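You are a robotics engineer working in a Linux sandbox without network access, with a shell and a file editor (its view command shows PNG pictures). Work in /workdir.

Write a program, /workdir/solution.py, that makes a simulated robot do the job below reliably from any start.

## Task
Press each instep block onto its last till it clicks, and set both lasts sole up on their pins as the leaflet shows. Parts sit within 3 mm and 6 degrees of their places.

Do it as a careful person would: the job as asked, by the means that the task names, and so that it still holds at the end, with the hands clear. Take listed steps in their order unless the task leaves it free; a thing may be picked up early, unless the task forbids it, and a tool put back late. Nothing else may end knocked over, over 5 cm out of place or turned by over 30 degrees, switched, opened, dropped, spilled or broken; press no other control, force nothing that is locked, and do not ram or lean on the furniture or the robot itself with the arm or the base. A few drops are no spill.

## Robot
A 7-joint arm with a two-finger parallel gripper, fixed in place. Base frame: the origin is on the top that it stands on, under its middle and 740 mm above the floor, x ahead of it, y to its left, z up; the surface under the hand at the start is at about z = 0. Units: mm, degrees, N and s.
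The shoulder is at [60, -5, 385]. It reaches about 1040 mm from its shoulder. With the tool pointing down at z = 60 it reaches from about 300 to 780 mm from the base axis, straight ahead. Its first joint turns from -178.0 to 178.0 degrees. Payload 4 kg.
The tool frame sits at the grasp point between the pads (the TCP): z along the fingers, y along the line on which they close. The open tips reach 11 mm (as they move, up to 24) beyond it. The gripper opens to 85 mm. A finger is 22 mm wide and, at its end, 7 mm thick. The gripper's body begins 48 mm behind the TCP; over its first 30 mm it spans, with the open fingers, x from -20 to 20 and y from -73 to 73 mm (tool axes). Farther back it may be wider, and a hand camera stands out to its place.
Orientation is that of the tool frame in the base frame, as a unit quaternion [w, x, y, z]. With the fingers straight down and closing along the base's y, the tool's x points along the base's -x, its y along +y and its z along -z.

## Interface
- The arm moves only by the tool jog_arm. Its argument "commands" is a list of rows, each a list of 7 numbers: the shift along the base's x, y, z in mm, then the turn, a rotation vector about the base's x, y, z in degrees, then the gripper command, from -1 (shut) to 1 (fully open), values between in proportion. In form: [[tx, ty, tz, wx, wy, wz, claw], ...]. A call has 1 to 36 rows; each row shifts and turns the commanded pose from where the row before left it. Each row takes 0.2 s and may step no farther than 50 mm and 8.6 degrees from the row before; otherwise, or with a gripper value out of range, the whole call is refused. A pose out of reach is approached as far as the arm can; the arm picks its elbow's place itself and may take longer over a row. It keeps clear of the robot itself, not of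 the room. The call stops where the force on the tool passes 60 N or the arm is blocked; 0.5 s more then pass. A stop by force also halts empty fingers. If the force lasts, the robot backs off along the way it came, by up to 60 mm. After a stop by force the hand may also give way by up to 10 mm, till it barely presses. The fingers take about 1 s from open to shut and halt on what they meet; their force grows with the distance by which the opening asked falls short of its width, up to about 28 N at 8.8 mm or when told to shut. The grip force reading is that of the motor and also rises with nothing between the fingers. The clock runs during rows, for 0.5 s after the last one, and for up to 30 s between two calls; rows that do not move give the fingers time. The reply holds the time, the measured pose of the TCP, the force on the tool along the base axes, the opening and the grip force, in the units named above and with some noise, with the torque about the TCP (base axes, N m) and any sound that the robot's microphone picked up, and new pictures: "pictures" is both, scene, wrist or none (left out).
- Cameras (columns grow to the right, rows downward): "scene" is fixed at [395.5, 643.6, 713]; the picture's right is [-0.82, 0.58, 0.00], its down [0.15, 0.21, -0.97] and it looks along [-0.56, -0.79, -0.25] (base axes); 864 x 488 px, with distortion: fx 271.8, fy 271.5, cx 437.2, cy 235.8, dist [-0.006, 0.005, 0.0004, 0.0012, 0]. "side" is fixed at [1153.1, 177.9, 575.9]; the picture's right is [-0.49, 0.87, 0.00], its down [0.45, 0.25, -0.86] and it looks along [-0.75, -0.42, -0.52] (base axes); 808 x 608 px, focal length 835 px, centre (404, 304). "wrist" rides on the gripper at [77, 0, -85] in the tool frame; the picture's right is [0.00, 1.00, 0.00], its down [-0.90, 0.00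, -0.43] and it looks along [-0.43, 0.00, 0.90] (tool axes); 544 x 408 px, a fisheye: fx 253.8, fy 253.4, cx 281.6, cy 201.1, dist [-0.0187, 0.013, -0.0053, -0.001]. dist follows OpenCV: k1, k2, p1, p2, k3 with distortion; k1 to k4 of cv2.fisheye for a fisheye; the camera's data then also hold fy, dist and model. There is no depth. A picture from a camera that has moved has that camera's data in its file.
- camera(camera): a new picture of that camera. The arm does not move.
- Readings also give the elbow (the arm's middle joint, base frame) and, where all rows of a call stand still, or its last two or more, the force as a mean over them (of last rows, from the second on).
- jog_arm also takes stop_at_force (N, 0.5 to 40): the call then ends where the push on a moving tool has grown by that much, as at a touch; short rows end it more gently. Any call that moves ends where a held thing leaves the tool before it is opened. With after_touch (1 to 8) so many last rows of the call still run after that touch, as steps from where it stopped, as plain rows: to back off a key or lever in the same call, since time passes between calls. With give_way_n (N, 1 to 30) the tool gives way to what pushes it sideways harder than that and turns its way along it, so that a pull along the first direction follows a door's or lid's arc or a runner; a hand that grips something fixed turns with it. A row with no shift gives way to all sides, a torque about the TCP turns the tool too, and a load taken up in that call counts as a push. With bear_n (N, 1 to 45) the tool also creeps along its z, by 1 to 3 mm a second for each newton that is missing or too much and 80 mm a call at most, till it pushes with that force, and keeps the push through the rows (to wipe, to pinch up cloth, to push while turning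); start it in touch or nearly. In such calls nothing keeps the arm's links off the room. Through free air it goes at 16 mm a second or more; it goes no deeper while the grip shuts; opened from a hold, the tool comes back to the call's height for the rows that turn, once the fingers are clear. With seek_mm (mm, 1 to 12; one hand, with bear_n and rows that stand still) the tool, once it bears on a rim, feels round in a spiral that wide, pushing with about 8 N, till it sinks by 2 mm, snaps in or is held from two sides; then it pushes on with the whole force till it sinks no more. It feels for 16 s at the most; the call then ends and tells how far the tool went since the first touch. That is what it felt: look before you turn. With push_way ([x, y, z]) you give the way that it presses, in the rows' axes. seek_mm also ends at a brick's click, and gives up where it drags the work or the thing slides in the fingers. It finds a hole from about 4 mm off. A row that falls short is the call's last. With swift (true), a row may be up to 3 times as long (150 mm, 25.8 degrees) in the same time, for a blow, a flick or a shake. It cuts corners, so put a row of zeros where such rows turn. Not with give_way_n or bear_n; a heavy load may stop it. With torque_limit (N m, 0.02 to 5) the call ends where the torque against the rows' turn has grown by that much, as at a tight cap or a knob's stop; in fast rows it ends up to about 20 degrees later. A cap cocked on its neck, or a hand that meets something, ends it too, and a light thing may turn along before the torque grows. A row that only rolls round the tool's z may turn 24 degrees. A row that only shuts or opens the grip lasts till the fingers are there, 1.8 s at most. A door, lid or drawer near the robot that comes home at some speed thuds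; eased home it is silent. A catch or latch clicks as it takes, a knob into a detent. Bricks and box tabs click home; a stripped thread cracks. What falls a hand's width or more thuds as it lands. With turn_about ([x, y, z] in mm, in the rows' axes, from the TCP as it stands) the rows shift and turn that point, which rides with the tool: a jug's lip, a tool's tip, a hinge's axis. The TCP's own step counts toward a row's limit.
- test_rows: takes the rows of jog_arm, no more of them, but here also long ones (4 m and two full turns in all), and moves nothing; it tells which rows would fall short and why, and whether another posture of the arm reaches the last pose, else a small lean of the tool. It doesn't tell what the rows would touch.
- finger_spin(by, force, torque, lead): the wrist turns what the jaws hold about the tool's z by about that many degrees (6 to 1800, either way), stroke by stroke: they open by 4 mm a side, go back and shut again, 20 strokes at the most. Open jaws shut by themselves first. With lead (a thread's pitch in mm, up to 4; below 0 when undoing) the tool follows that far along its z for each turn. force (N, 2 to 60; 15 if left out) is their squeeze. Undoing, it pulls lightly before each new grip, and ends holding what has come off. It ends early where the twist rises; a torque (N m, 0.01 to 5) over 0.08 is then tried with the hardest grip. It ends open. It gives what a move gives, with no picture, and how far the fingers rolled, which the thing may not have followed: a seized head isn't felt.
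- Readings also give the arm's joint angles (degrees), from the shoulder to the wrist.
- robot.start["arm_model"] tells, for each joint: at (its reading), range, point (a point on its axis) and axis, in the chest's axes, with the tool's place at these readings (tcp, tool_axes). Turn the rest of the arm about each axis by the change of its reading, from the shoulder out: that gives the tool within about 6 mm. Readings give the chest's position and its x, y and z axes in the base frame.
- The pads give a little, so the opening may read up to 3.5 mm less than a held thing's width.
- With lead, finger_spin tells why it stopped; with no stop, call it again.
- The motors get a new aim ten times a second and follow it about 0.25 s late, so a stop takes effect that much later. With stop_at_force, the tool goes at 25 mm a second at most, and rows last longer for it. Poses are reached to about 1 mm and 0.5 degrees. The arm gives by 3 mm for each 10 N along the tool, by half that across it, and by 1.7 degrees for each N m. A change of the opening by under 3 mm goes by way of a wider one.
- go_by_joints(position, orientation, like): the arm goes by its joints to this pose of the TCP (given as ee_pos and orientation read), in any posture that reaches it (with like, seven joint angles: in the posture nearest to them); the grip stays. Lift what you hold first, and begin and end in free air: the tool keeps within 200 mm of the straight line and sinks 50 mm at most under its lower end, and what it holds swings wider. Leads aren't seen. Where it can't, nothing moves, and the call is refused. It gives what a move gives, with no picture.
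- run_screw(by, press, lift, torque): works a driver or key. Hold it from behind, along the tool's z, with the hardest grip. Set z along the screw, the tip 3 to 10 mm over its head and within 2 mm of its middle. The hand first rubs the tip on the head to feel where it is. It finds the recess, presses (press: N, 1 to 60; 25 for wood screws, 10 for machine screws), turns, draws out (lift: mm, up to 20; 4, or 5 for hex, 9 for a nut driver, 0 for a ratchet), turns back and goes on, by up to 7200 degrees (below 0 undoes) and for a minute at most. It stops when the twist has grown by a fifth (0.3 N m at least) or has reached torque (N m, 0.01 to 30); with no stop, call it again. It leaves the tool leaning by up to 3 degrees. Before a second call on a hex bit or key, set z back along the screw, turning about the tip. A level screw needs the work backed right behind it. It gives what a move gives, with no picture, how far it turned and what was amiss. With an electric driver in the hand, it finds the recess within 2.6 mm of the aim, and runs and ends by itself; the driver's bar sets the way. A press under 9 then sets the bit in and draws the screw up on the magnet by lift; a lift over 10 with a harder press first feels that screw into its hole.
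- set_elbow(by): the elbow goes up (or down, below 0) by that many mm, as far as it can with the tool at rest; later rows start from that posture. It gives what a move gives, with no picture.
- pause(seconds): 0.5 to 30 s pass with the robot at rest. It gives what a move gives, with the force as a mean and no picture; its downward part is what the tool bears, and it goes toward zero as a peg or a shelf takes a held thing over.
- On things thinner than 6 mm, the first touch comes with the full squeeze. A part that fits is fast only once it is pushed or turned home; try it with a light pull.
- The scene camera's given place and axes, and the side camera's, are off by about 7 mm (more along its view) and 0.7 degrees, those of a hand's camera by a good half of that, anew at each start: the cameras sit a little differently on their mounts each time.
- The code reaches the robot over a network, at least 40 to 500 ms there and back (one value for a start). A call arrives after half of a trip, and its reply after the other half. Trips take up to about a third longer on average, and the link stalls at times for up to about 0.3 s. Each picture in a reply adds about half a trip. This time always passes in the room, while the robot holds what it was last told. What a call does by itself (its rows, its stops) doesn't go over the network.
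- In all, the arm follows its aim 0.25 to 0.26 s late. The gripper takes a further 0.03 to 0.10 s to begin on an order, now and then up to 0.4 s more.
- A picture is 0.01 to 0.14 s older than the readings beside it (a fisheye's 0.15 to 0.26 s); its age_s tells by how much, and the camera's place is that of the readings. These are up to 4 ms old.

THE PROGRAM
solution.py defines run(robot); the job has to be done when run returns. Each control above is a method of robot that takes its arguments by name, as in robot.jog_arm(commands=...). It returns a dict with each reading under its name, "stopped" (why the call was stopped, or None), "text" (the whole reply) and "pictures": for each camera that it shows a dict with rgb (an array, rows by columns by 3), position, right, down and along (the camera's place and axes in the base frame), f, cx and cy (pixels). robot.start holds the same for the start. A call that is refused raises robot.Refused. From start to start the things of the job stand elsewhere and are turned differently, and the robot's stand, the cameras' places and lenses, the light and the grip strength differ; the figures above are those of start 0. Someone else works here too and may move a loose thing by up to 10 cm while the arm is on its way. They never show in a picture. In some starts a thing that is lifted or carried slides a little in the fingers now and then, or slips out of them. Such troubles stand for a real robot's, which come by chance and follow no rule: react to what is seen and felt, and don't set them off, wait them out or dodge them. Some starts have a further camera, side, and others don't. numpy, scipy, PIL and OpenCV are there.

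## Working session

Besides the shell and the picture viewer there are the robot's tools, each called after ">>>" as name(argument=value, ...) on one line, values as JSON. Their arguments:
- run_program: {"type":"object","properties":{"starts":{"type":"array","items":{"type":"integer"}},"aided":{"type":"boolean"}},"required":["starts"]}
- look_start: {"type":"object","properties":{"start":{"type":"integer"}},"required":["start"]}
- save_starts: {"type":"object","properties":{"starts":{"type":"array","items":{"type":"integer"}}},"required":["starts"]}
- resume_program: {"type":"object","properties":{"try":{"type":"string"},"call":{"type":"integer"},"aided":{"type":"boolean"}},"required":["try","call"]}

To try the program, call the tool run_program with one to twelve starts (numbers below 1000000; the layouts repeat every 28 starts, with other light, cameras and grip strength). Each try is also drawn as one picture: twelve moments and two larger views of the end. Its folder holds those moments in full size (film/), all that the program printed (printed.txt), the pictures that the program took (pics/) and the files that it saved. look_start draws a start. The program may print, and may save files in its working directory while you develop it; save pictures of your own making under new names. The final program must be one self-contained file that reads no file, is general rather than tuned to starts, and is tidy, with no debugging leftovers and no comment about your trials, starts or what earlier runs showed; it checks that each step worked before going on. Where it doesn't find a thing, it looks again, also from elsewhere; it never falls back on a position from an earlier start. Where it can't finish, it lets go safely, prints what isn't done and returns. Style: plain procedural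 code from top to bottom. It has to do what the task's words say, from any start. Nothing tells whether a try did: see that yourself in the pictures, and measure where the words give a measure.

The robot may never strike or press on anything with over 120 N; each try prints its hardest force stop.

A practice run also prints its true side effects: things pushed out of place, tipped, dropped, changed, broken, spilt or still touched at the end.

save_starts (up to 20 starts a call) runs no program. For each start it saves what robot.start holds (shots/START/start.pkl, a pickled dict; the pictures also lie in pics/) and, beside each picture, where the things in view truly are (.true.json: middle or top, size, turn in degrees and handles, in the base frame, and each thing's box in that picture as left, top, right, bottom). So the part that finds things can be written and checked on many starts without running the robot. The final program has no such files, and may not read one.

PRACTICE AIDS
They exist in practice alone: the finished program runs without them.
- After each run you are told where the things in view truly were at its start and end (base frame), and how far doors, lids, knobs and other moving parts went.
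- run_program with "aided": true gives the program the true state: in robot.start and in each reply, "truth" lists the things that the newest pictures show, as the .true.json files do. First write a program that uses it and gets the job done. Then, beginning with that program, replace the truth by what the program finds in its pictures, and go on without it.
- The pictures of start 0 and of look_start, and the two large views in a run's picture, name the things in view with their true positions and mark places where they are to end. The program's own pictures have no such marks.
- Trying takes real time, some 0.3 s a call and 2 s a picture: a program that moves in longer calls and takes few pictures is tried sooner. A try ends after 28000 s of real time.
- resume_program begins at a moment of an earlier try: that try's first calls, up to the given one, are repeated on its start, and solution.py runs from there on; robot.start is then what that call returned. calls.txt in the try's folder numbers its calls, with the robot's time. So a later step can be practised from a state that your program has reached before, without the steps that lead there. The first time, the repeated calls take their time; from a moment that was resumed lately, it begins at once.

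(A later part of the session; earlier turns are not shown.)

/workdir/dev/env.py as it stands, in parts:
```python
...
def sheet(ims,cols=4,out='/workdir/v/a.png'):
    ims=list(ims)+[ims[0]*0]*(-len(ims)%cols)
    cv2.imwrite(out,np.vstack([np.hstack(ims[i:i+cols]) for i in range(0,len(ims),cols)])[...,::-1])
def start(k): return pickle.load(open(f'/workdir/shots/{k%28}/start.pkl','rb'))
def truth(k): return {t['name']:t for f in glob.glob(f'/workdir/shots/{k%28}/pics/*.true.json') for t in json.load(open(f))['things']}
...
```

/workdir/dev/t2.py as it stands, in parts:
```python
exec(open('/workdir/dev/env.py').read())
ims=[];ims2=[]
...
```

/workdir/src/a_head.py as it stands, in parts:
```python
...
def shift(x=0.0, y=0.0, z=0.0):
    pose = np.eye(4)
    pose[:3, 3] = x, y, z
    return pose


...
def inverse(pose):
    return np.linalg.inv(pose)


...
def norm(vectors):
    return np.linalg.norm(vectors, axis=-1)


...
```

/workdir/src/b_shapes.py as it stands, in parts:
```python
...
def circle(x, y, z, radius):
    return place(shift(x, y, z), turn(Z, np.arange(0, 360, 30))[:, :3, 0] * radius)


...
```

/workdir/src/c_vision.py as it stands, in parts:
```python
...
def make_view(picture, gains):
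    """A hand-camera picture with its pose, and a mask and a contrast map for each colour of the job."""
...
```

```bash
cd /workdir; cat dev/e5.py; echo ------; cat dev/e11.py; echo -----; cat dev/e12.py; python -c "
import pickle
s=pickle.load(open('shots/0/start.pkl','rb'))
for k,v in s.items():
    if k=='pictures': print(k,{c:{a:(b if a!='rgb' else b.shape) for a,b in p.items()} for c,p in v.items()})
    else: print(k,v)
"
```

```text
def weigh(robot,tag):
    r=robot.pause(seconds=1.5); ST['r']=r; show(tag); print('    mean',r.get('mean force'))
def run(robot):
    ST['r']=robot.start
    B=np.array([346,-360,0.]); ab=-15; L=np.array([606,-241,0.]); al=132
    Rb=rz(ab)@DOWN
    pb=B+rz(ab)@[-8,0,22.5]
    gj(robot,pb+[0,0,250],Rb)
    move(robot,pb+[0,0,25],Rb,g=.65)
    fine(robot,pb,Rb)
    grip(robot,-1); show('gripped')
    move(robot,pb+[0,0,150],Rb,tail=3); weigh(robot,'block')
    Rl=rz(al)@DOWN
    pl=L+rz(al)@[7.7-8+.5,1.,22.5+37]
    gj(robot,pl+[0,0,100],Rl)
    move(robot,pl+[0,0,50],Rl,tail=2)
    fine(robot,pl+[0,0,12],Rl)
    r=jog(robot,[[0,0,-2,0,0,0,-1]]*12,stop_at_force=10); show('touch')
    grip(robot,.6)
    move(robot,pl+[0,0,90],Rl,g=1,tail=2); p=snap(robot,'wrist','joined'); tr(p,'left','yellow')
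    t=[t for t in p['truth'] if t['name']=='left last'][0]
    L=np.array(t['centre'][:2]+[0]); al=t['yaw']+90
    for X in (-35,):
        pg=L+rz(al)@[X,0,28]
        move(robot,pg+[0,0,80],Rl); fine(robot,pg,Rl); weigh(robot,'free'); grip(robot,-1); show('gripped')
        move(robot,pg+[0,0,100],Rl,step=10,tail=2); weigh(robot,'lifted'); tr(snap(robot,'side','l'),'left'); snap(robot,'wrist','l')
        weigh(robot,'lifted'); tr(snap(robot,'side','l'),'left')
    dump()
------
def run(robot):
    ST['r']=robot.start; ST['g']=.75
    p0,R0=pose(); move(robot,p0+[0,0,8],R0,tail=2); grip(robot,-1); show('regrip'); tr(snap(robot,'side','l'),'left'); snap(robot,'wrist','l2')
    move(robot,pose()[0]+[0,0,120],step=15,tail=2); weigh(robot,'lifted'); tr(snap(robot,'side','l'),'left')
    g=G(-153,1); gp=np.array([-18,1.,13.5]); hole=np.array([-55.7,-.6,69])
    Rp=rz(-90)@rx(180); pin=np.array([415,-255,53.])
    R=Rp@g; p=pin+Rp@(gp-hole)
    gj(robot,p+[0,0,90],R); weigh(robot,'over'); s=snap(robot,'side','l'); tr(s,'left'); snap(robot,'wrist','over')
    t=[t for t in s['truth'] if t['name']=='left last'][0]
    a=180-t['tilt']; sg=1 if t['foot_top_z'][0]>0 else 1
    pp,RR=pose(); c=np.array(t['centre'],float)
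    Ro=rz(-90)@ry(a)@rx(180)
    h=c+Ro@[-55.7,-.6,34.5]; print('hole',h,'pitch',a)
    Rn=Rp@Ro.T@RR; hp=RR.T@(h-pp)
    p=pin-Rn@hp
    fine(robot,p+[0,0,36],Rn); show(f'{p}'); tr(snap(robot,'side','l'),'left')
    for i in range(12):
        jog(robot,[[0,0,-1.5,0,0,0,-1]]*2+[[0,0,0,0,0,0,-1]]*3); show('down %.1f'%(pose()[0][2]-p[2])); print('     ',ST['r'].get('mean force'))
        if i%3==2: tr(snap(robot,'side','l'),'left')
        if ST['r']['ft_force'][2]>6: break
    snap(robot,'wrist','in')
    grip(robot,.75); show('open');  tr(snap(robot,'side','l'),'left'); snap(robot,'wrist','open')
    move(robot,pose()[0]-Rn[:,2]*110,Rn,tail=2); tr(snap(robot,'wrist','pin'),'left','yellow'); snap(robot,'side','l')
    dump()
-----
def run(robot):
    ST['r']=robot.start; ST['g']=-1
    R=rz(90)@DOWN; pin=np.array([415,-255,0.])
    move(robot,pose()[0]+[0,0,40])
    gj(robot,pin+[0,0,230],R); grip(robot,-1)
    fine(robot,pin+[0,0,160],R); show()
    jog(robot,[[0,0,-2,0,0,0,-1]]*12,stop_at_force=3); weigh(robot,'touch'); tr(snap(robot,'side','l'),'left')
    for i in range(4):
        jog(robot,[[0,0,-2,0,0,0,-1]]*2,stop_at_force=10); weigh(robot,'more'); tr(snap(robot,'side','l'),'left')
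        if ST['r']['ft_force'][2]>22: break
    move(robot,pin+[0,0,200],R,tail=2); grip(robot,1); tr(snap(robot,'side','l'),'left'); snap(robot,'wrist','top')
    fine(robot,pin+[0,-20,105],R); grip(robot,-1); weigh(robot,'grip'); tr(snap(robot,'side','l'),'left')
    for i in range(3):
        jog(robot,[[0,0,0,0,0,3,-1]]*3+[[0]*6+[-1]]*3,turn_about=[0,20,0]); show('turn'); tr(snap(robot,'side','l'),'left')
    for i in range(3):
        jog(robot,[[0,0,1.5,0,0,0,-1]]*2+[[0]*6+[-1]]*3); show('pull'); tr(snap(robot,'side','l'),'left')
    grip(robot,1); tr(snap(robot,'side','l'),'left')
    move(robot,pose()[0]+[0,0,120],tail=2); tr(snap(robot,'side','l'),'left')
    for az,el in ((-90,20),(-60,14),(-120,25),(-180,15),(-150,35),(180,60)): view(robot,[415,-290,70],az,el,260,'onpin',up=260)
    dump()
stopped None
text time_s: 0.0
ee_pos: [513.9, -176.7, 378.9]
orientation: [0.0, 0.0, 1.0, 0.0]
ft_force: [-0.7, -0.4, -0.1]
wrist_torque: [-0.01, -0.02, 0.02]
finger_gap: 85.3
grasp_force: 0.0
joint angles: [4.4, 29.0, 42.5, 79.4, -19.5, 79.0, -141.9]
elbow: [269.4, 12.1, 751.2]
chest position: [-0.1, 0.1, 384.7]
chest axes: [[1.0, -0.0004, 0.0], [0.0004, 1.0, 0.0], [0.0, 0.0, 1.0]]
time_s 0.0
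ee_pos [513.9, -176.7, 378.9]
orientation [0.0, 0.0, 1.0, 0.0]
ft_force [-0.7, -0.4, -0.1]
wrist_torque [-0.01, -0.02, 0.02]
finger_gap 85.3
grasp_force 0.0
joint angles [4.4, 29.0, 42.5, 79.4, -19.5, 79.0, -141.9]
elbow [269.4, 12.1, 751.2]
chest position [-0.1, 0.1, 384.7]
chest axes [[1.0, -0.0004, 0.0], [0.0004, 1.0, 0.0], [0.0, 0.0, 1.0]]
pictures {'scene': {'position': array([395.5, 643.6, 713. ]), 'right': array([-0.8166,  0.5771,  0.    ]), 'down': array([ 0.1468,  0.2077, -0.9671]), 'along': array([-0.5582, -0.7898, -0.2543]), 'f': 271.8, 'cx': 437.2, 'cy': 235.8, 'fy': 271.5, 'dist': array([-0.006 ,  0.005 ,  0.0004,  0.0012,  0.    ]), 'model': 'radial', 'age_s': 0.032, 'rgb': (488, 864, 3)}, 'wrist': {'position': array([ 437.6, -176.1,  463.5]), 'right': array([1.e-03, 1.e+00, 2.e-04]), 'down': array([ 0.9035, -0.001 ,  0.4285]), 'along': array([ 4.285e-01, -3.000e-04, -9.035e-01]), 'f': 253.8, 'cx': 281.6, 'cy': 201.1, 'fy': 253.4, 'dist': array([-0.0187,  0.013 , -0.0053, -0.001 ]), 'model': 'fisheye', 'age_s': 0.179, 'rgb': (408, 544, 3)}, 'side': {'position': array([1153.1,  177.9,  575.9]), 'right': array([-0.4874,  0.8732,  0.    ]), 'down': array([ 0.4509,  0.2517, -0.8563]), 'along': array([-0.7477, -0.4174, -0.5164]), 'f': 835.2, 'cx': 404.0, 'cy': 304.0, 'age_s': 0.037, 'rgb': (608, 808, 3)}}
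arm_model {'at': [4.42, 29.01, 42.49, 79.45, -19.5, 78.96, -141.86], 'range': [[-175.0, 175.0], [-126.0, 126.0], [-175.0, 175.0], [2.0, 145.0], [-175.0, 175.0], [-117.0, 117.0], [-175.0, 175.0]], 'point': [[60.0, 0.0, -128.3], [60.4, -5.4, 0.0], [162.6, -3.9, 184.0], [267.8, 9.0, 365.9], [432.0, -112.4, 323.9], [513.9, -176.5, 303.7], [514.0, -176.4, 136.2]], 'axis': [[0.0, 0.0, 1.0], [-0.077, 0.997, 0.0], [-0.4835, -0.0374, -0.8745], [0.5322, 0.7807, -0.3276], [-0.7718, 0.6064, 0.1914], [0.6179, 0.7863, 0.0], [-0.0001, 0.0, 1.0]], 'slides': [False, False, False, False, False, False, False], 'tcp': [514.0, -176.4, -5.8], 'tool_axes': [[-1.0, 0.0004, -0.0001], [0.0004, 1.0, 0.0], [0.0001, 0.0, -1.0]]}
```

View /workdir/start0/pics/000_side.png

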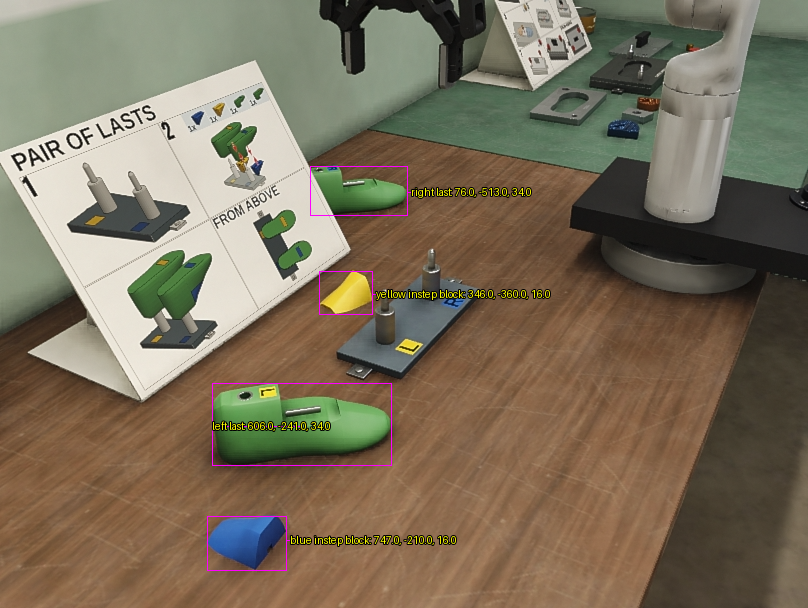

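View /workdir/start0/pics/000_wrist.png

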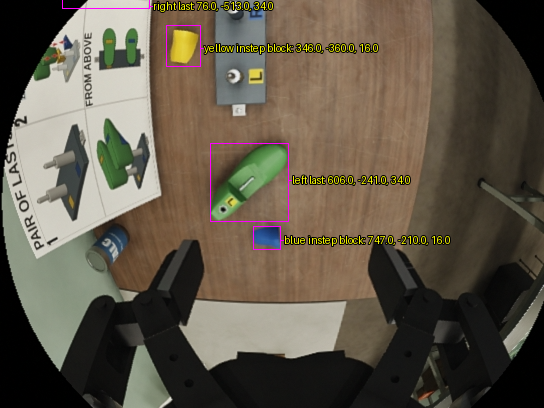

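```bash
cd /workdir; cat > dev/lay.py <<'E'
exec(open('/workdir/dev/env.py').read())
ims=[]
for k in range(28):
    T=truth(k); s=start(k)
    im=np.full((300,300,3),255,np.uint8)
    def px(p): return (int(150-p[1]/6.5),int(190-p[0]/6.5))
    cv2.circle(im,px([60,0]),int(85/6.5),(0,0,0),1)
    for r in (300,700): cv2.circle(im,px([60,0]),int(r/6.5),(200,200,200),1)
    cv2.drawMarker(im,px(s['ee_pos']),(255,0,0),0,8)
    for n,t in T.items():
        c=np.array(t.get('centre',t.get('top'))[:2]); a=np.radians(t['yaw']+90); u=np.array([np.cos(a),np.sin(a)]); w=np.array([-u[1],u[0]])
        if 'last' in n: L,W,col=90,33,((0,160,0) if 'left' in n else (0,160,160))
        elif 'block' in n: L,W,col=28,25,((220,180,0) if 'yellow' in n else (0,0,255))
        elif 'leaf' in n: L,W,col=95,212,(120,120,120)
        elif 'tin' in n: L,W,col=35,35,(200,0,200)
        else: L,W,col=44,110,(0,0,0)
        cv2.polylines(im,[np.array([px(c+i*L*u+j*W*w) for i,j in((1,1),(1,-1),(-1,-1),(-1,1))])],True,col,1)
        if 'last' in n: cv2.circle(im,px(c+u*L),2,col,-1)
    cv2.putText(im,str(k),(3,15),0,.5,(0,0,0)); ims.append(im)
    if k<2: print(T)
sheet(ims,7)
E
python dev/lay.py
```

```text
{'left last': {'name': 'left last', 'centre': [606.0, -241.0, 34.0], 'size': [68.0, 181.0, 69.0], 'yaw': 42.0, 'tilt': 0, 'foot_top_z': [0.0, 69.0], 'box': [158, 406, 222, 450]}, 'right last': {'name': 'right last', 'centre': [76.0, -513.0, 34.0], 'size': [68.0, 181.0, 69.0], 'yaw': 45.0, 'tilt': 0, 'foot_top_z': [0.0, 69.0], 'box': [331, 311, 369, 331]}, 'yellow instep block': {'name': 'yellow instep block', 'centre': [346.0, -360.0, 16.0], 'size': [50.0, 57.0, 32.0], 'yaw': -105.0, 'tilt': 0, 'foot_top_z': [0.0, 32.0], 'box': [281, 359, 300, 375]}, 'blue instep block': {'name': 'blue instep block',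 'centre': [747.0, -210.0, 16.0], 'size': [50.0, 57.0, 32.0], 'yaw': -176.0, 'tilt': 0, 'foot_top_z': [0.0, 32.0], 'box': [90, 465, 127, 493]}}
{'left last': {'name': 'left last', 'centre': [525.0, 200.0, 34.0], 'size': [68.0, 181.0, 69.0], 'yaw': 69.0, 'tilt': 0, 'foot_top_z': [0.0, 69.0], 'box': [119, 238, 203, 304]}, 'right last': {'name': 'right last', 'centre': [333.0, -152.0, 34.0], 'size': [68.0, 181.0, 69.0], 'yaw': -62.0, 'tilt': 0, 'foot_top_z': [0.0, 69.0], 'box': [246, 311, 286, 394]}, 'yellow instep block': {'name': 'yellow instep block', 'centre': [168.0, -240.0, 16.0], 'size': [50.0, 57.0, 32.0], 'yaw': -115.0, 'tilt': 0, 'foot_top_z': [0.0, 32.0], 'box': [246, 427, 299, 482]}, 'blue instep block': {'name': 'blue instep block', 'centre': [511.0, 19.0, 16.0], 'size': [50.0, 57.0, 32.0], 'yaw': 137.0, 'tilt': 0, 'foot_top_z': [0.0, 32.0], 'box': [219, 265, 246, 291]}, 'last leaflet': {'name': 'last leaflet', 'centre': [555.0, -192.0, 133.0], 'size': [420.0, 193.0, 265.0], 'yaw': -134.0, 'tilt': 0, 'foot_top_z': [0.0, 265.0], 'box': [255, 143, 402, 346]}}
```

View /workdir/v/a.png

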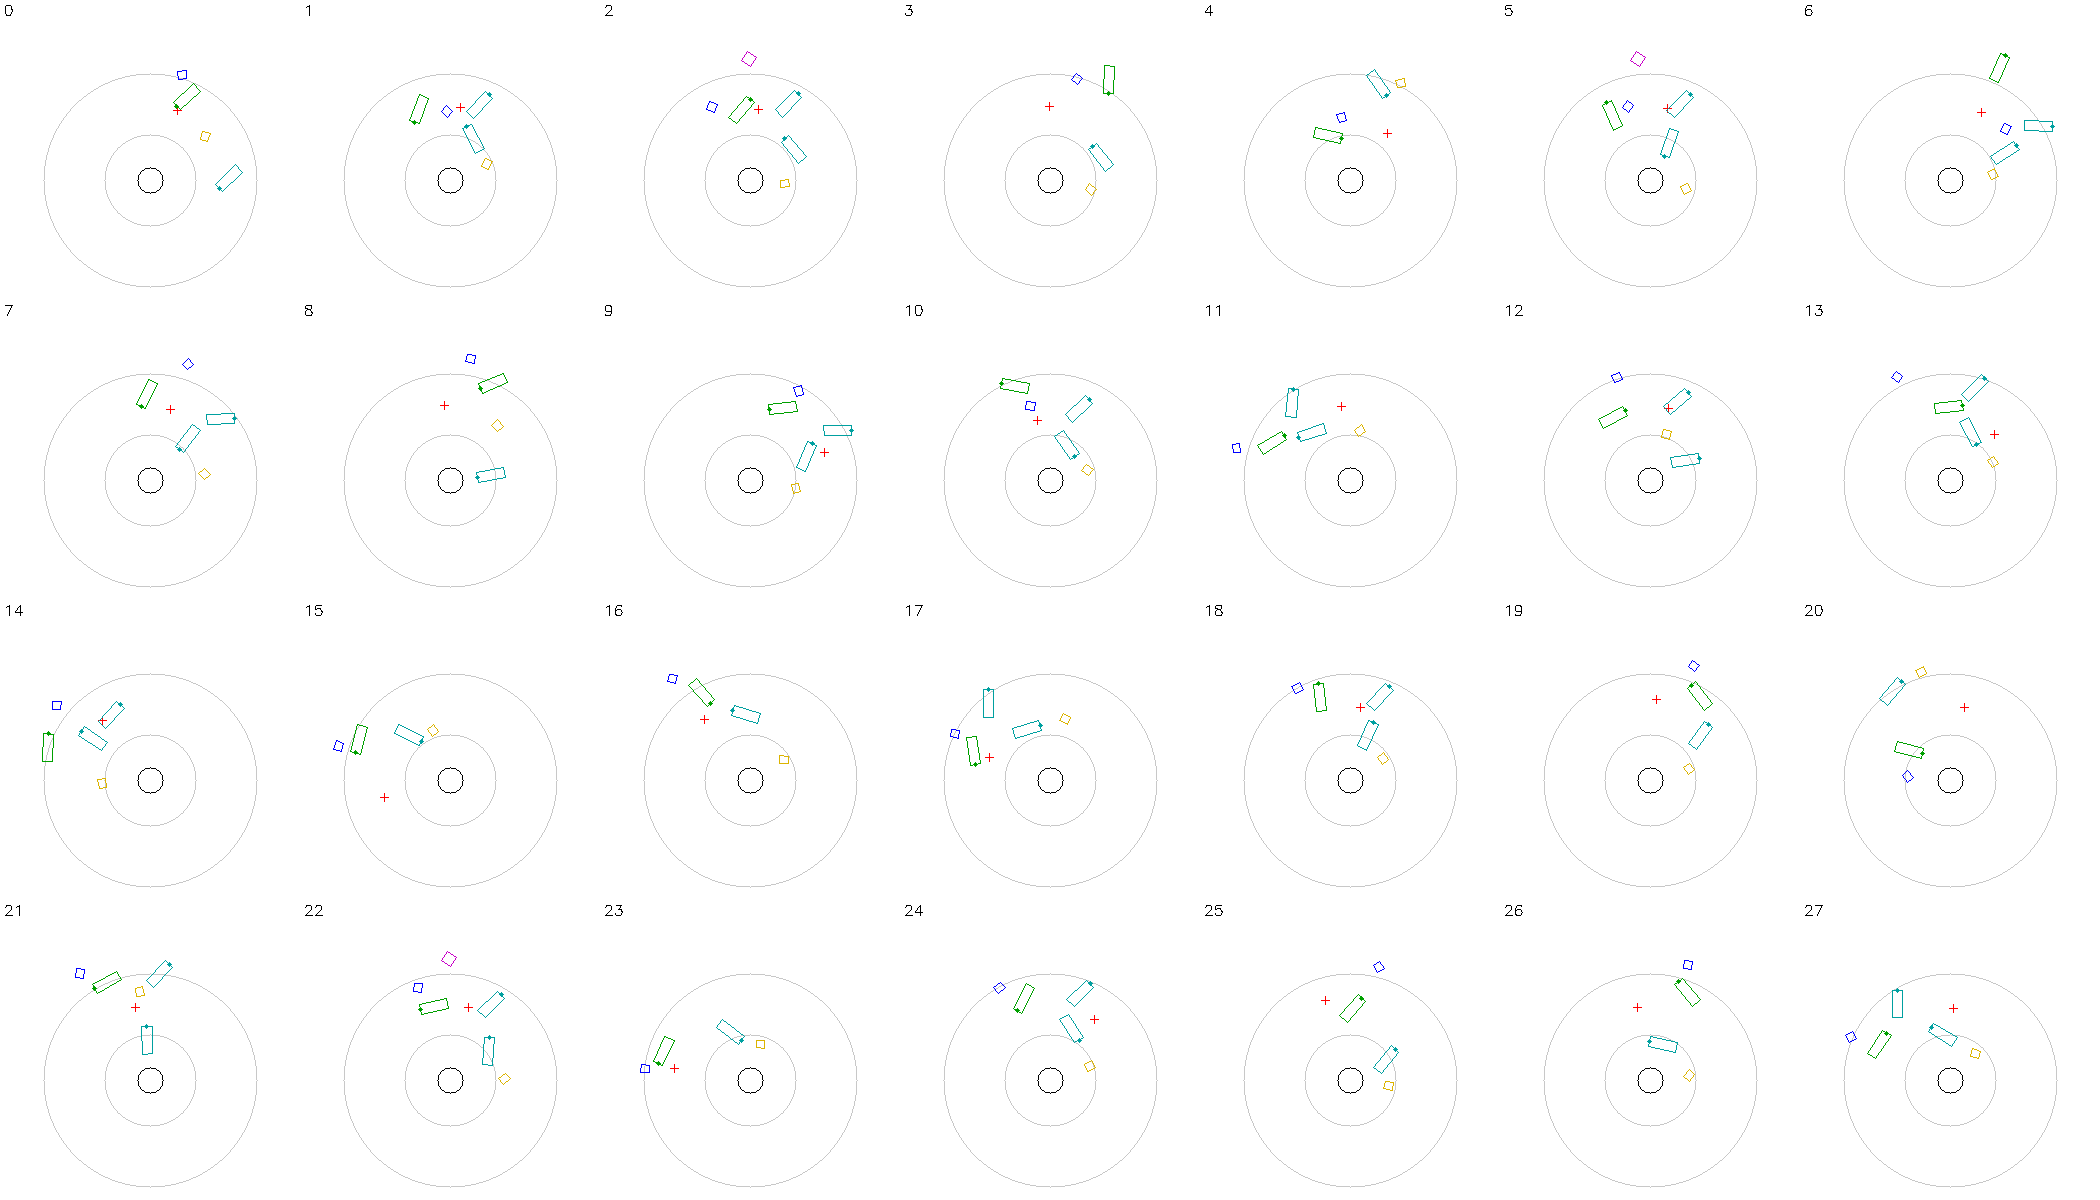

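```bash
cd /workdir; python - <<'E'
exec(open('/workdir/dev/env.py').read())
for k in range(28):
    s=start(k); T=truth(k); am=s['arm_model']; p=np.array(am['point'])
    print(k,s['ee_pos'],np.round(s['joint angles']).astype(int),s['chest position'],p[0,:2],np.round(norm(np.diff(np.r_[p[1::2],[am['tcp']]],axis=0)),1),[t['size'] for n,t in T.items() if 'tin' in n], list(s['pictures']))
E
ls runs/016_start0 runs/016_start0/pics | head -30; cat runs/016_start0/calls.txt | head -20; grep -h ">>" runs/*/printed.txt | sort | uniq -c | sort -rn | head -20
```

```text
0 [513.9, -176.7, 378.9] [   4   29   42   79  -20   79 -142] [-0.1, 0.1, 384.7] [60.  0.] [420.8 314.4 309.5] [] ['scene', 'wrist', 'side']
1 [539.2, -70.3, 302.5] [  23   36   53   89  -30   70 -145] [0.0, 0.1, 384.8] [60.  0.] [420.9 314.4 309.5] [] ['scene', 'wrist', 'side']
2 [521.2, -57.0, 286.0] [  26   35   53   95  -30   66 -145] [0.2, 0.2, 384.8] [60.  0.] [420.8 314.4 309.5] [[66.0, 66.0, 120.0]] ['scene', 'wrist', 'side']
3 [543.6, 2.8, 289.1] [-32  42 -58  88  37  70 149] [-0.0, 0.1, 384.8] [60.  0.] [420.8 314.4 309.5] [] ['scene', 'wrist', 'side']
4 [365.0, -246.1, 294.4] [ -28   19   14  107   -5   55 -135] [-0.1, 0.0, 384.7] [60.  0.] [420.8 314.4 309.5] [] ['scene', 'wrist', 'side']
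5 [530.8, -116.6, 312.6] [  17   35   51   88  -28   71 -142] [-0.1, -0.0, 384.8] [60.  0.] [420.8 314.4 309.5] [[66.0, 66.0, 120.0]] ['scene', 'wrist', 'side']
6 [502.2, -207.3, 319.0] [  -4   31   34   86  -18   69 -139] [-0.0, 0.0, 384.7] [60.  0.] [420.8 314.4 309.6] [] ['scene', 'wrist', 'side']
7 [526.1, -136.4, 309.5] [  13   34   48   88  -26   70 -140] [-0.1, -0.0, 384.8] [60.  0.] [420.8 314.4 309.5] [] ['scene', 'wrist', 'side']
8 [546.2, 37.8, 324.9] [-30  44 -66  83  40  79 143] [-0.1, 0.1, 384.9] [60.  0.] [420.8 314.4 309.5] [] ['scene', 'wrist', 'side']
9 [244.1, -485.6, 282.6] [ -68   34    3   82   -2   64 -109] [-0.0, -0.0, 384.8] [60.  0.] [420.8 314.4 309.5] [] ['scene', 'wrist', 'side']
10 [452.6, 83.5, 361.3] [-34  32 -73  96  32  76 136] [-0.1, -0.1, 384.9] [60.  0.] [420.8 314.5 309.5] [] ['scene', 'wrist', 'side']
11 [543.1, 53.2, 296.3] [-28  44 -63  87  40  74 140] [-0.1, -0.1, 384.8] [60.  0.] [420.8 314.4 309.5] [] ['scene', 'wrist', 'side']
12 [529.9, -121.0, 357.7] [  16   32   51   83  -25   77 -144] [0.1, -0.2, 384.7] [60.  0.] [420.8 314.4 309.5] [] ['scene', 'wrist', 'side']
13 [361.8, -291.9, 346.5] [ -41   18    4   96   -1   66 -134] [0.2, 0.0, 384.7] [60.  0.] [420.8 314.5 309.5] [] ['scene', 'wrist', 'side']
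14 [448.6, 307.1, 375.9] [ 33  27  -8  77   4  76 139] [0.2, -0.0, 385.0] [60.  0.] [420.8 314.4 309.5] [] ['scene', 'wrist', 'side']
15 [-47.5, 423.4, 331.6] [ 94  22 -15  94   6  65  70] [-0.1, -0.0, 384.7] [60.  0.] [420.8 314.5 309.5] [] ['scene', 'wrist', 'side']
16 [456.2, 295.5, 373.3] [ 27  28 -15  77   7  76 138] [0.0, 0.1, 384.9] [60.  0.] [420.8 314.4 309.5] [] ['scene', 'wrist', 'side']
17 [211.6, 395.4, 286.0] [ 64  23  -6 101   3  56 108] [-0.1, -0.0, 384.8] [60.  0.] [420.8 314.4 309.5] [] ['scene', 'wrist', 'side']
18 [537.9, -71.2, 362.0] [  17   29   42   82  -20   76 -154] [-0.2, 0.1, 384.8] [60.  0.] [420.8 314.4 309.5] [] ['scene', 'wrist', 'side']
19 [585.2, -43.3, 299.2] [  21   40   46   80  -29   72 -152] [-0.2, 0.0, 384.8] [60.  0.] [420.8 314.4 309.5] [] ['scene', 'wrist', 'side']
20 [534.9, -95.4, 375.6] [  18   30   49   81  -23   79 -149] [-0.0, 0.0, 384.8] [60.  0.] [420.8 314.4 309.5] [] ['scene', 'wrist', 'side']
21 [539.3, 92.8, 307.8] [-22  42 -60  85  38  74 138] [-0.1, -0.0, 384.8] [60.  0.] [420.8 314.4 309.5] [] ['scene', 'wrist', 'side']
22 [534.2, -117.3, 286.7] [  14   36   46   90  -27   66 -142] [-0.1, 0.1, 384.9] [60.  0.] [420.8 314.5 309.5] [[66.0, 66.0, 120.0]] ['scene', 'wrist', 'side']
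23 [139.9, 493.3, 345.8] [ 83  28   4  80  -2  72 101] [-0.2, 0.1, 384.8] [60.  0.] [420.8 314.5 309.5] [] ['scene', 'wrist', 'side']
24 [458.9, -290.9, 378.8] [ -23   27   22   78  -10   77 -135] [0.1, 0.1, 384.8] [60.  0.] [420.8 314.5 309.5] [] ['scene', 'wrist', 'side']
25 [580.0, 156.2, 347.7] [ -5  41 -45  68  28  81 144] [0.0, -0.1, 384.7] [60.  0.] [420.8 314.4 309.5] [] ['scene', 'wrist', 'side']
26 [537.7, 79.1, 272.0] [-22  42 -54  89  36  67 140] [-0.0, 0.1, 385.0] [60.  0.] [420.8 314.4 309.5] [] ['scene', 'wrist', 'side']
27 [533.0, -20.2, 277.7] [-39  48 -68  91  46  73 144] [0.1, 0.1, 384.7] [60.  0.] [420.8 314.4 309.5] [] ['scene', 'wrist', 'side']
runs/016_start0:
calls.txt
film
film.png
pics
printed.txt
shots.pkl
solution.py

runs/016_start0/pics:
107_side.json
107_side.png
117_side.json
117_side.png
120_side.json
120_side.png
123_side.json
123_side.png
127_side.json
127_side.png
130_side.json
130_side.png
134_side.json
134_side.png
135_wrist.json
135_wrist.png
140_side.json
140_side.png
143_side.json
143_side.png
1 2.8 s go_by_joints
2 4.9 s jog_arm
3 6.2 s jog_arm
4 7.4 s jog_arm
5 10.1 s jog_arm
6 12.2 s jog_arm
7 14.3 s pause
8 20.4 s go_by_joints
9 22.0 s jog_arm
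10 23.3 s jog_arm
11 24.5 s jog_arm
12 27.2 s jog_arm
13 29.5 s jog_arm
14 30.9 s jog_arm
15 31.0 s camera
16 34.6 s go_by_joints
17 36.2 s jog_arm
18 37.5 s jog_arm
19 39.9 s jog_arm
20 40.0 s camera
      2    >> ["stopped in row 10: the force on the tool changed by as much as was asked; the commanded pose now lies on the row's line, as far along as the tool got"]
      1    >> ['the tool went since the first touch: [3.2, 1.3, 0.2]']
      1    >> ['heard: snap', "stopped in row 8: the force on the tool changed by as much as was asked; the commanded pose now lies on the row's line, as far along as the tool got"]
      1    >> ['heard: snap', "stopped in row 10: the force on the tool changed by as much as was asked; the commanded pose now lies on the row's line, as far along as the tool got"]
      1    >> ['heard: pop']
      1    >> ["stopped in row 9: the force on the tool changed by as much as was asked; the commanded pose now lies on the row's line, as far along as the tool got"]
      1    >> ["stopped in row 8: the force on the tool changed by as much as was asked; the commanded pose now lies on the row's line, as far along as the tool got"]
      1    >> ["stopped in row 5: the force on the tool changed by as much as was asked; the commanded pose now lies on the row's line, as far along as the tool got"]
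      1    >> ["stopped in row 2: the force on the tool changed by as much as was asked; the commanded pose now lies on the row's line, as far along as the tool got"]
```

```bash
cd /workdir; python - <<'E'
exec(open('/workdir/dev/env.py').read())
for k in range(28):
    s=start(k); w,x,y,z=s['orientation']; T=shift(*s['ee_pos']); T[:3,:3]=Rotation.from_quat([x,y,z,w]).as_matrix()
    p=s['pictures']['wrist']; v=make_view(p,np.ones(3,np.float32)); C=inverse(T)@v.pose
    print(k,C[:3,3],C[:3,2],C[:3,0],p['f'],p['cx'],p['cy'],p['rgb'].shape,p['model'],s['orientation'])
E
```

```text
0 [ 76.3   0.6 -84.6] [-0.43 -0.    0.9 ] [-0.  1. -0.] 253.8 281.6 201.1 (408, 544, 3) fisheye [0.0, 0.0, 1.0, 0.0]
1 [ 76.     0.05 -84.6 ] [-0.43 -0.    0.9 ] [-0.  1.  0.] 253.8 281.6 201.1 (408, 544, 3) fisheye [0.0, -0.001, 1.0, 0.0]
2 [ 77.3  -0.3 -84.7] [-0.43 -0.    0.9 ] [0. 1. 0.] 253.8 281.6 201.1 (408, 544, 3) fisheye [0.0, 0.0, 1.0, 0.0]
3 [ 77.26  -0.43 -84.61] [-0.43  0.    0.9 ] [ 0.  1. -0.] 253.8 281.6 201.1 (408, 544, 3) fisheye [0.002, 0.0, 1.0, 0.001]
4 [ 77.   -0.7 -84.5] [-0.43 -0.    0.9 ] [-0.  1. -0.] 253.8 281.6 201.1 (408, 544, 3) fisheye [0.0, 0.0, 1.0, 0.0]
5 [ 76.6   0.4 -84.5] [-0.43 -0.    0.9 ] [0. 1. 0.] 253.8 281.6 201.1 (408, 544, 3) fisheye [0.0, 0.0, 1.0, 0.0]
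6 [ 76.1    0.05 -84.9 ] [-0.43  0.    0.9 ] [0. 1. 0.] 253.8 281.6 201.1 (408, 544, 3) fisheye [0.0, 0.001, 1.0, 0.0]
7 [ 77.5  -0.3 -84.6] [-0.43 -0.    0.9 ] [-0.  1.  0.] 253.8 281.6 201.1 (408, 544, 3) fisheye [0.0, 0.0, 1.0, 0.0]
8 [ 76.13  -0.8  -84.85] [-0.43 -0.    0.9 ] [-0.  1. -0.] 253.8 281.6 201.1 (408, 544, 3) fisheye [0.001, 0.0, 1.0, 0.0]
9 [ 77.6   0.9 -84.7] [-0.43  0.    0.9 ] [ 0.  1. -0.] 253.8 281.6 201.1 (408, 544, 3) fisheye [0.0, 0.0, 1.0, 0.0]
10 [ 76.83   0.7  -84.75] [-0.43  0.    0.9 ] [-0.  1. -0.] 253.8 281.6 201.1 (408, 544, 3) fisheye [0.001, 0.0, 1.0, 0.0]
11 [ 77.43  -0.46 -84.56] [-0.43 -0.    0.9 ] [-0.  1. -0.] 253.8 281.6 201.1 (408, 544, 3) fisheye [0.001, 0.001, 1.0, 0.0]
12 [ 76.63   0.6  -84.75] [-0.43 -0.    0.9 ] [-0.  1.  0.] 253.8 281.6 201.1 (408, 544, 3) fisheye [0.001, 0.0, 1.0, 0.0]
13 [ 76.1   0.9 -84.7] [-0.43  0.    0.9 ] [ 0.  1. -0.] 253.8 281.6 201.1 (408, 544, 3) fisheye [0.0, 0.0, 1.0, 0.0]
14 [ 76.6  -1.1 -84.7] [-0.43  0.    0.9 ] [ 0.  1. -0.] 253.8 281.6 201.1 (408, 544, 3) fisheye [0.0, 0.0, 1.0, 0.0]
15 [ 77.1  -0.5 -84.6] [-0.43  0.    0.9 ] [ 0.  1. -0.] 253.8 281.6 201.1 (408, 544, 3) fisheye [0.0, 0.0, 1.0, 0.0]
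16 [ 76.5  -0.4 -84.7] [-0.43  0.    0.9 ] [-0.  1. -0.] 253.8 281.6 201.1 (408, 544, 3) fisheye [0.0, 0.0, 1.0, 0.0]
17 [ 76.1   0.2 -84.5] [-0.43  0.    0.9 ] [ 0.  1. -0.] 253.8 281.6 201.1 (408, 544, 3) fisheye [0.0, 0.0, 1.0, 0.0]
18 [ 76.8   0.8 -84.4] [-0.43  0.    0.9 ] [ 0.  1. -0.] 253.8 281.6 201.1 (408, 544, 3) fisheye [0.0, 0.0, 1.0, 0.0]
19 [ 77.03   0.9  -84.55] [-0.43  0.    0.9 ] [-0.  1. -0.] 253.8 281.6 201.1 (408, 544, 3) fisheye [0.001, 0.0, 1.0, 0.0]
20 [ 77.    0.5 -84.4] [-0.43  0.    0.9 ] [ 0.  1. -0.] 253.8 281.6 201.1 (408, 544, 3) fisheye [0.0, 0.0, 1.0, 0.0]
21 [ 77.23   0.   -84.65] [-0.43  0.    0.9 ] [-0.  1. -0.] 253.8 281.6 201.1 (408, 544, 3) fisheye [0.001, 0.0, 1.0, 0.0]
22 [ 77.1  -0.4 -84.7] [-0.43 -0.    0.9 ] [-0.  1.  0.] 253.8 281.6 201.1 (408, 544, 3) fisheye [0.0, 0.0, 1.0, 0.0]
23 [ 77.    0.7 -84.9] [-0.43 -0.    0.9 ] [-0.  1.  0.] 253.8 281.6 201.1 (408, 544, 3) fisheye [0.0, 0.0, 1.0, 0.0]
24 [ 77.4    0.44 -84.6 ] [-0.43  0.    0.9 ] [-0.  1. -0.] 253.8 281.6 201.1 (408, 544, 3) fisheye [0.0, -0.002, 1.0, -0.001]
25 [ 77.03   0.45 -84.55] [-0.43  0.    0.9 ] [ 0.  1. -0.] 253.8 281.6 201.1 (408, 544, 3) fisheye [0.001, 0.001, 1.0, 0.0]
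26 [ 76.5  -0.7 -84.5] [-0.43 -0.    0.9 ] [-0.  1.  0.] 253.8 281.6 201.1 (408, 544, 3) fisheye [0.0, 0.0, 1.0, 0.0]
27 [ 77.43   0.4  -84.66] [-0.43 -0.    0.9 ] [-0.  1. -0.] 253.8 281.6 201.1 (408, 544, 3) fisheye [0.001, 0.0, 1.0, 0.0]
```

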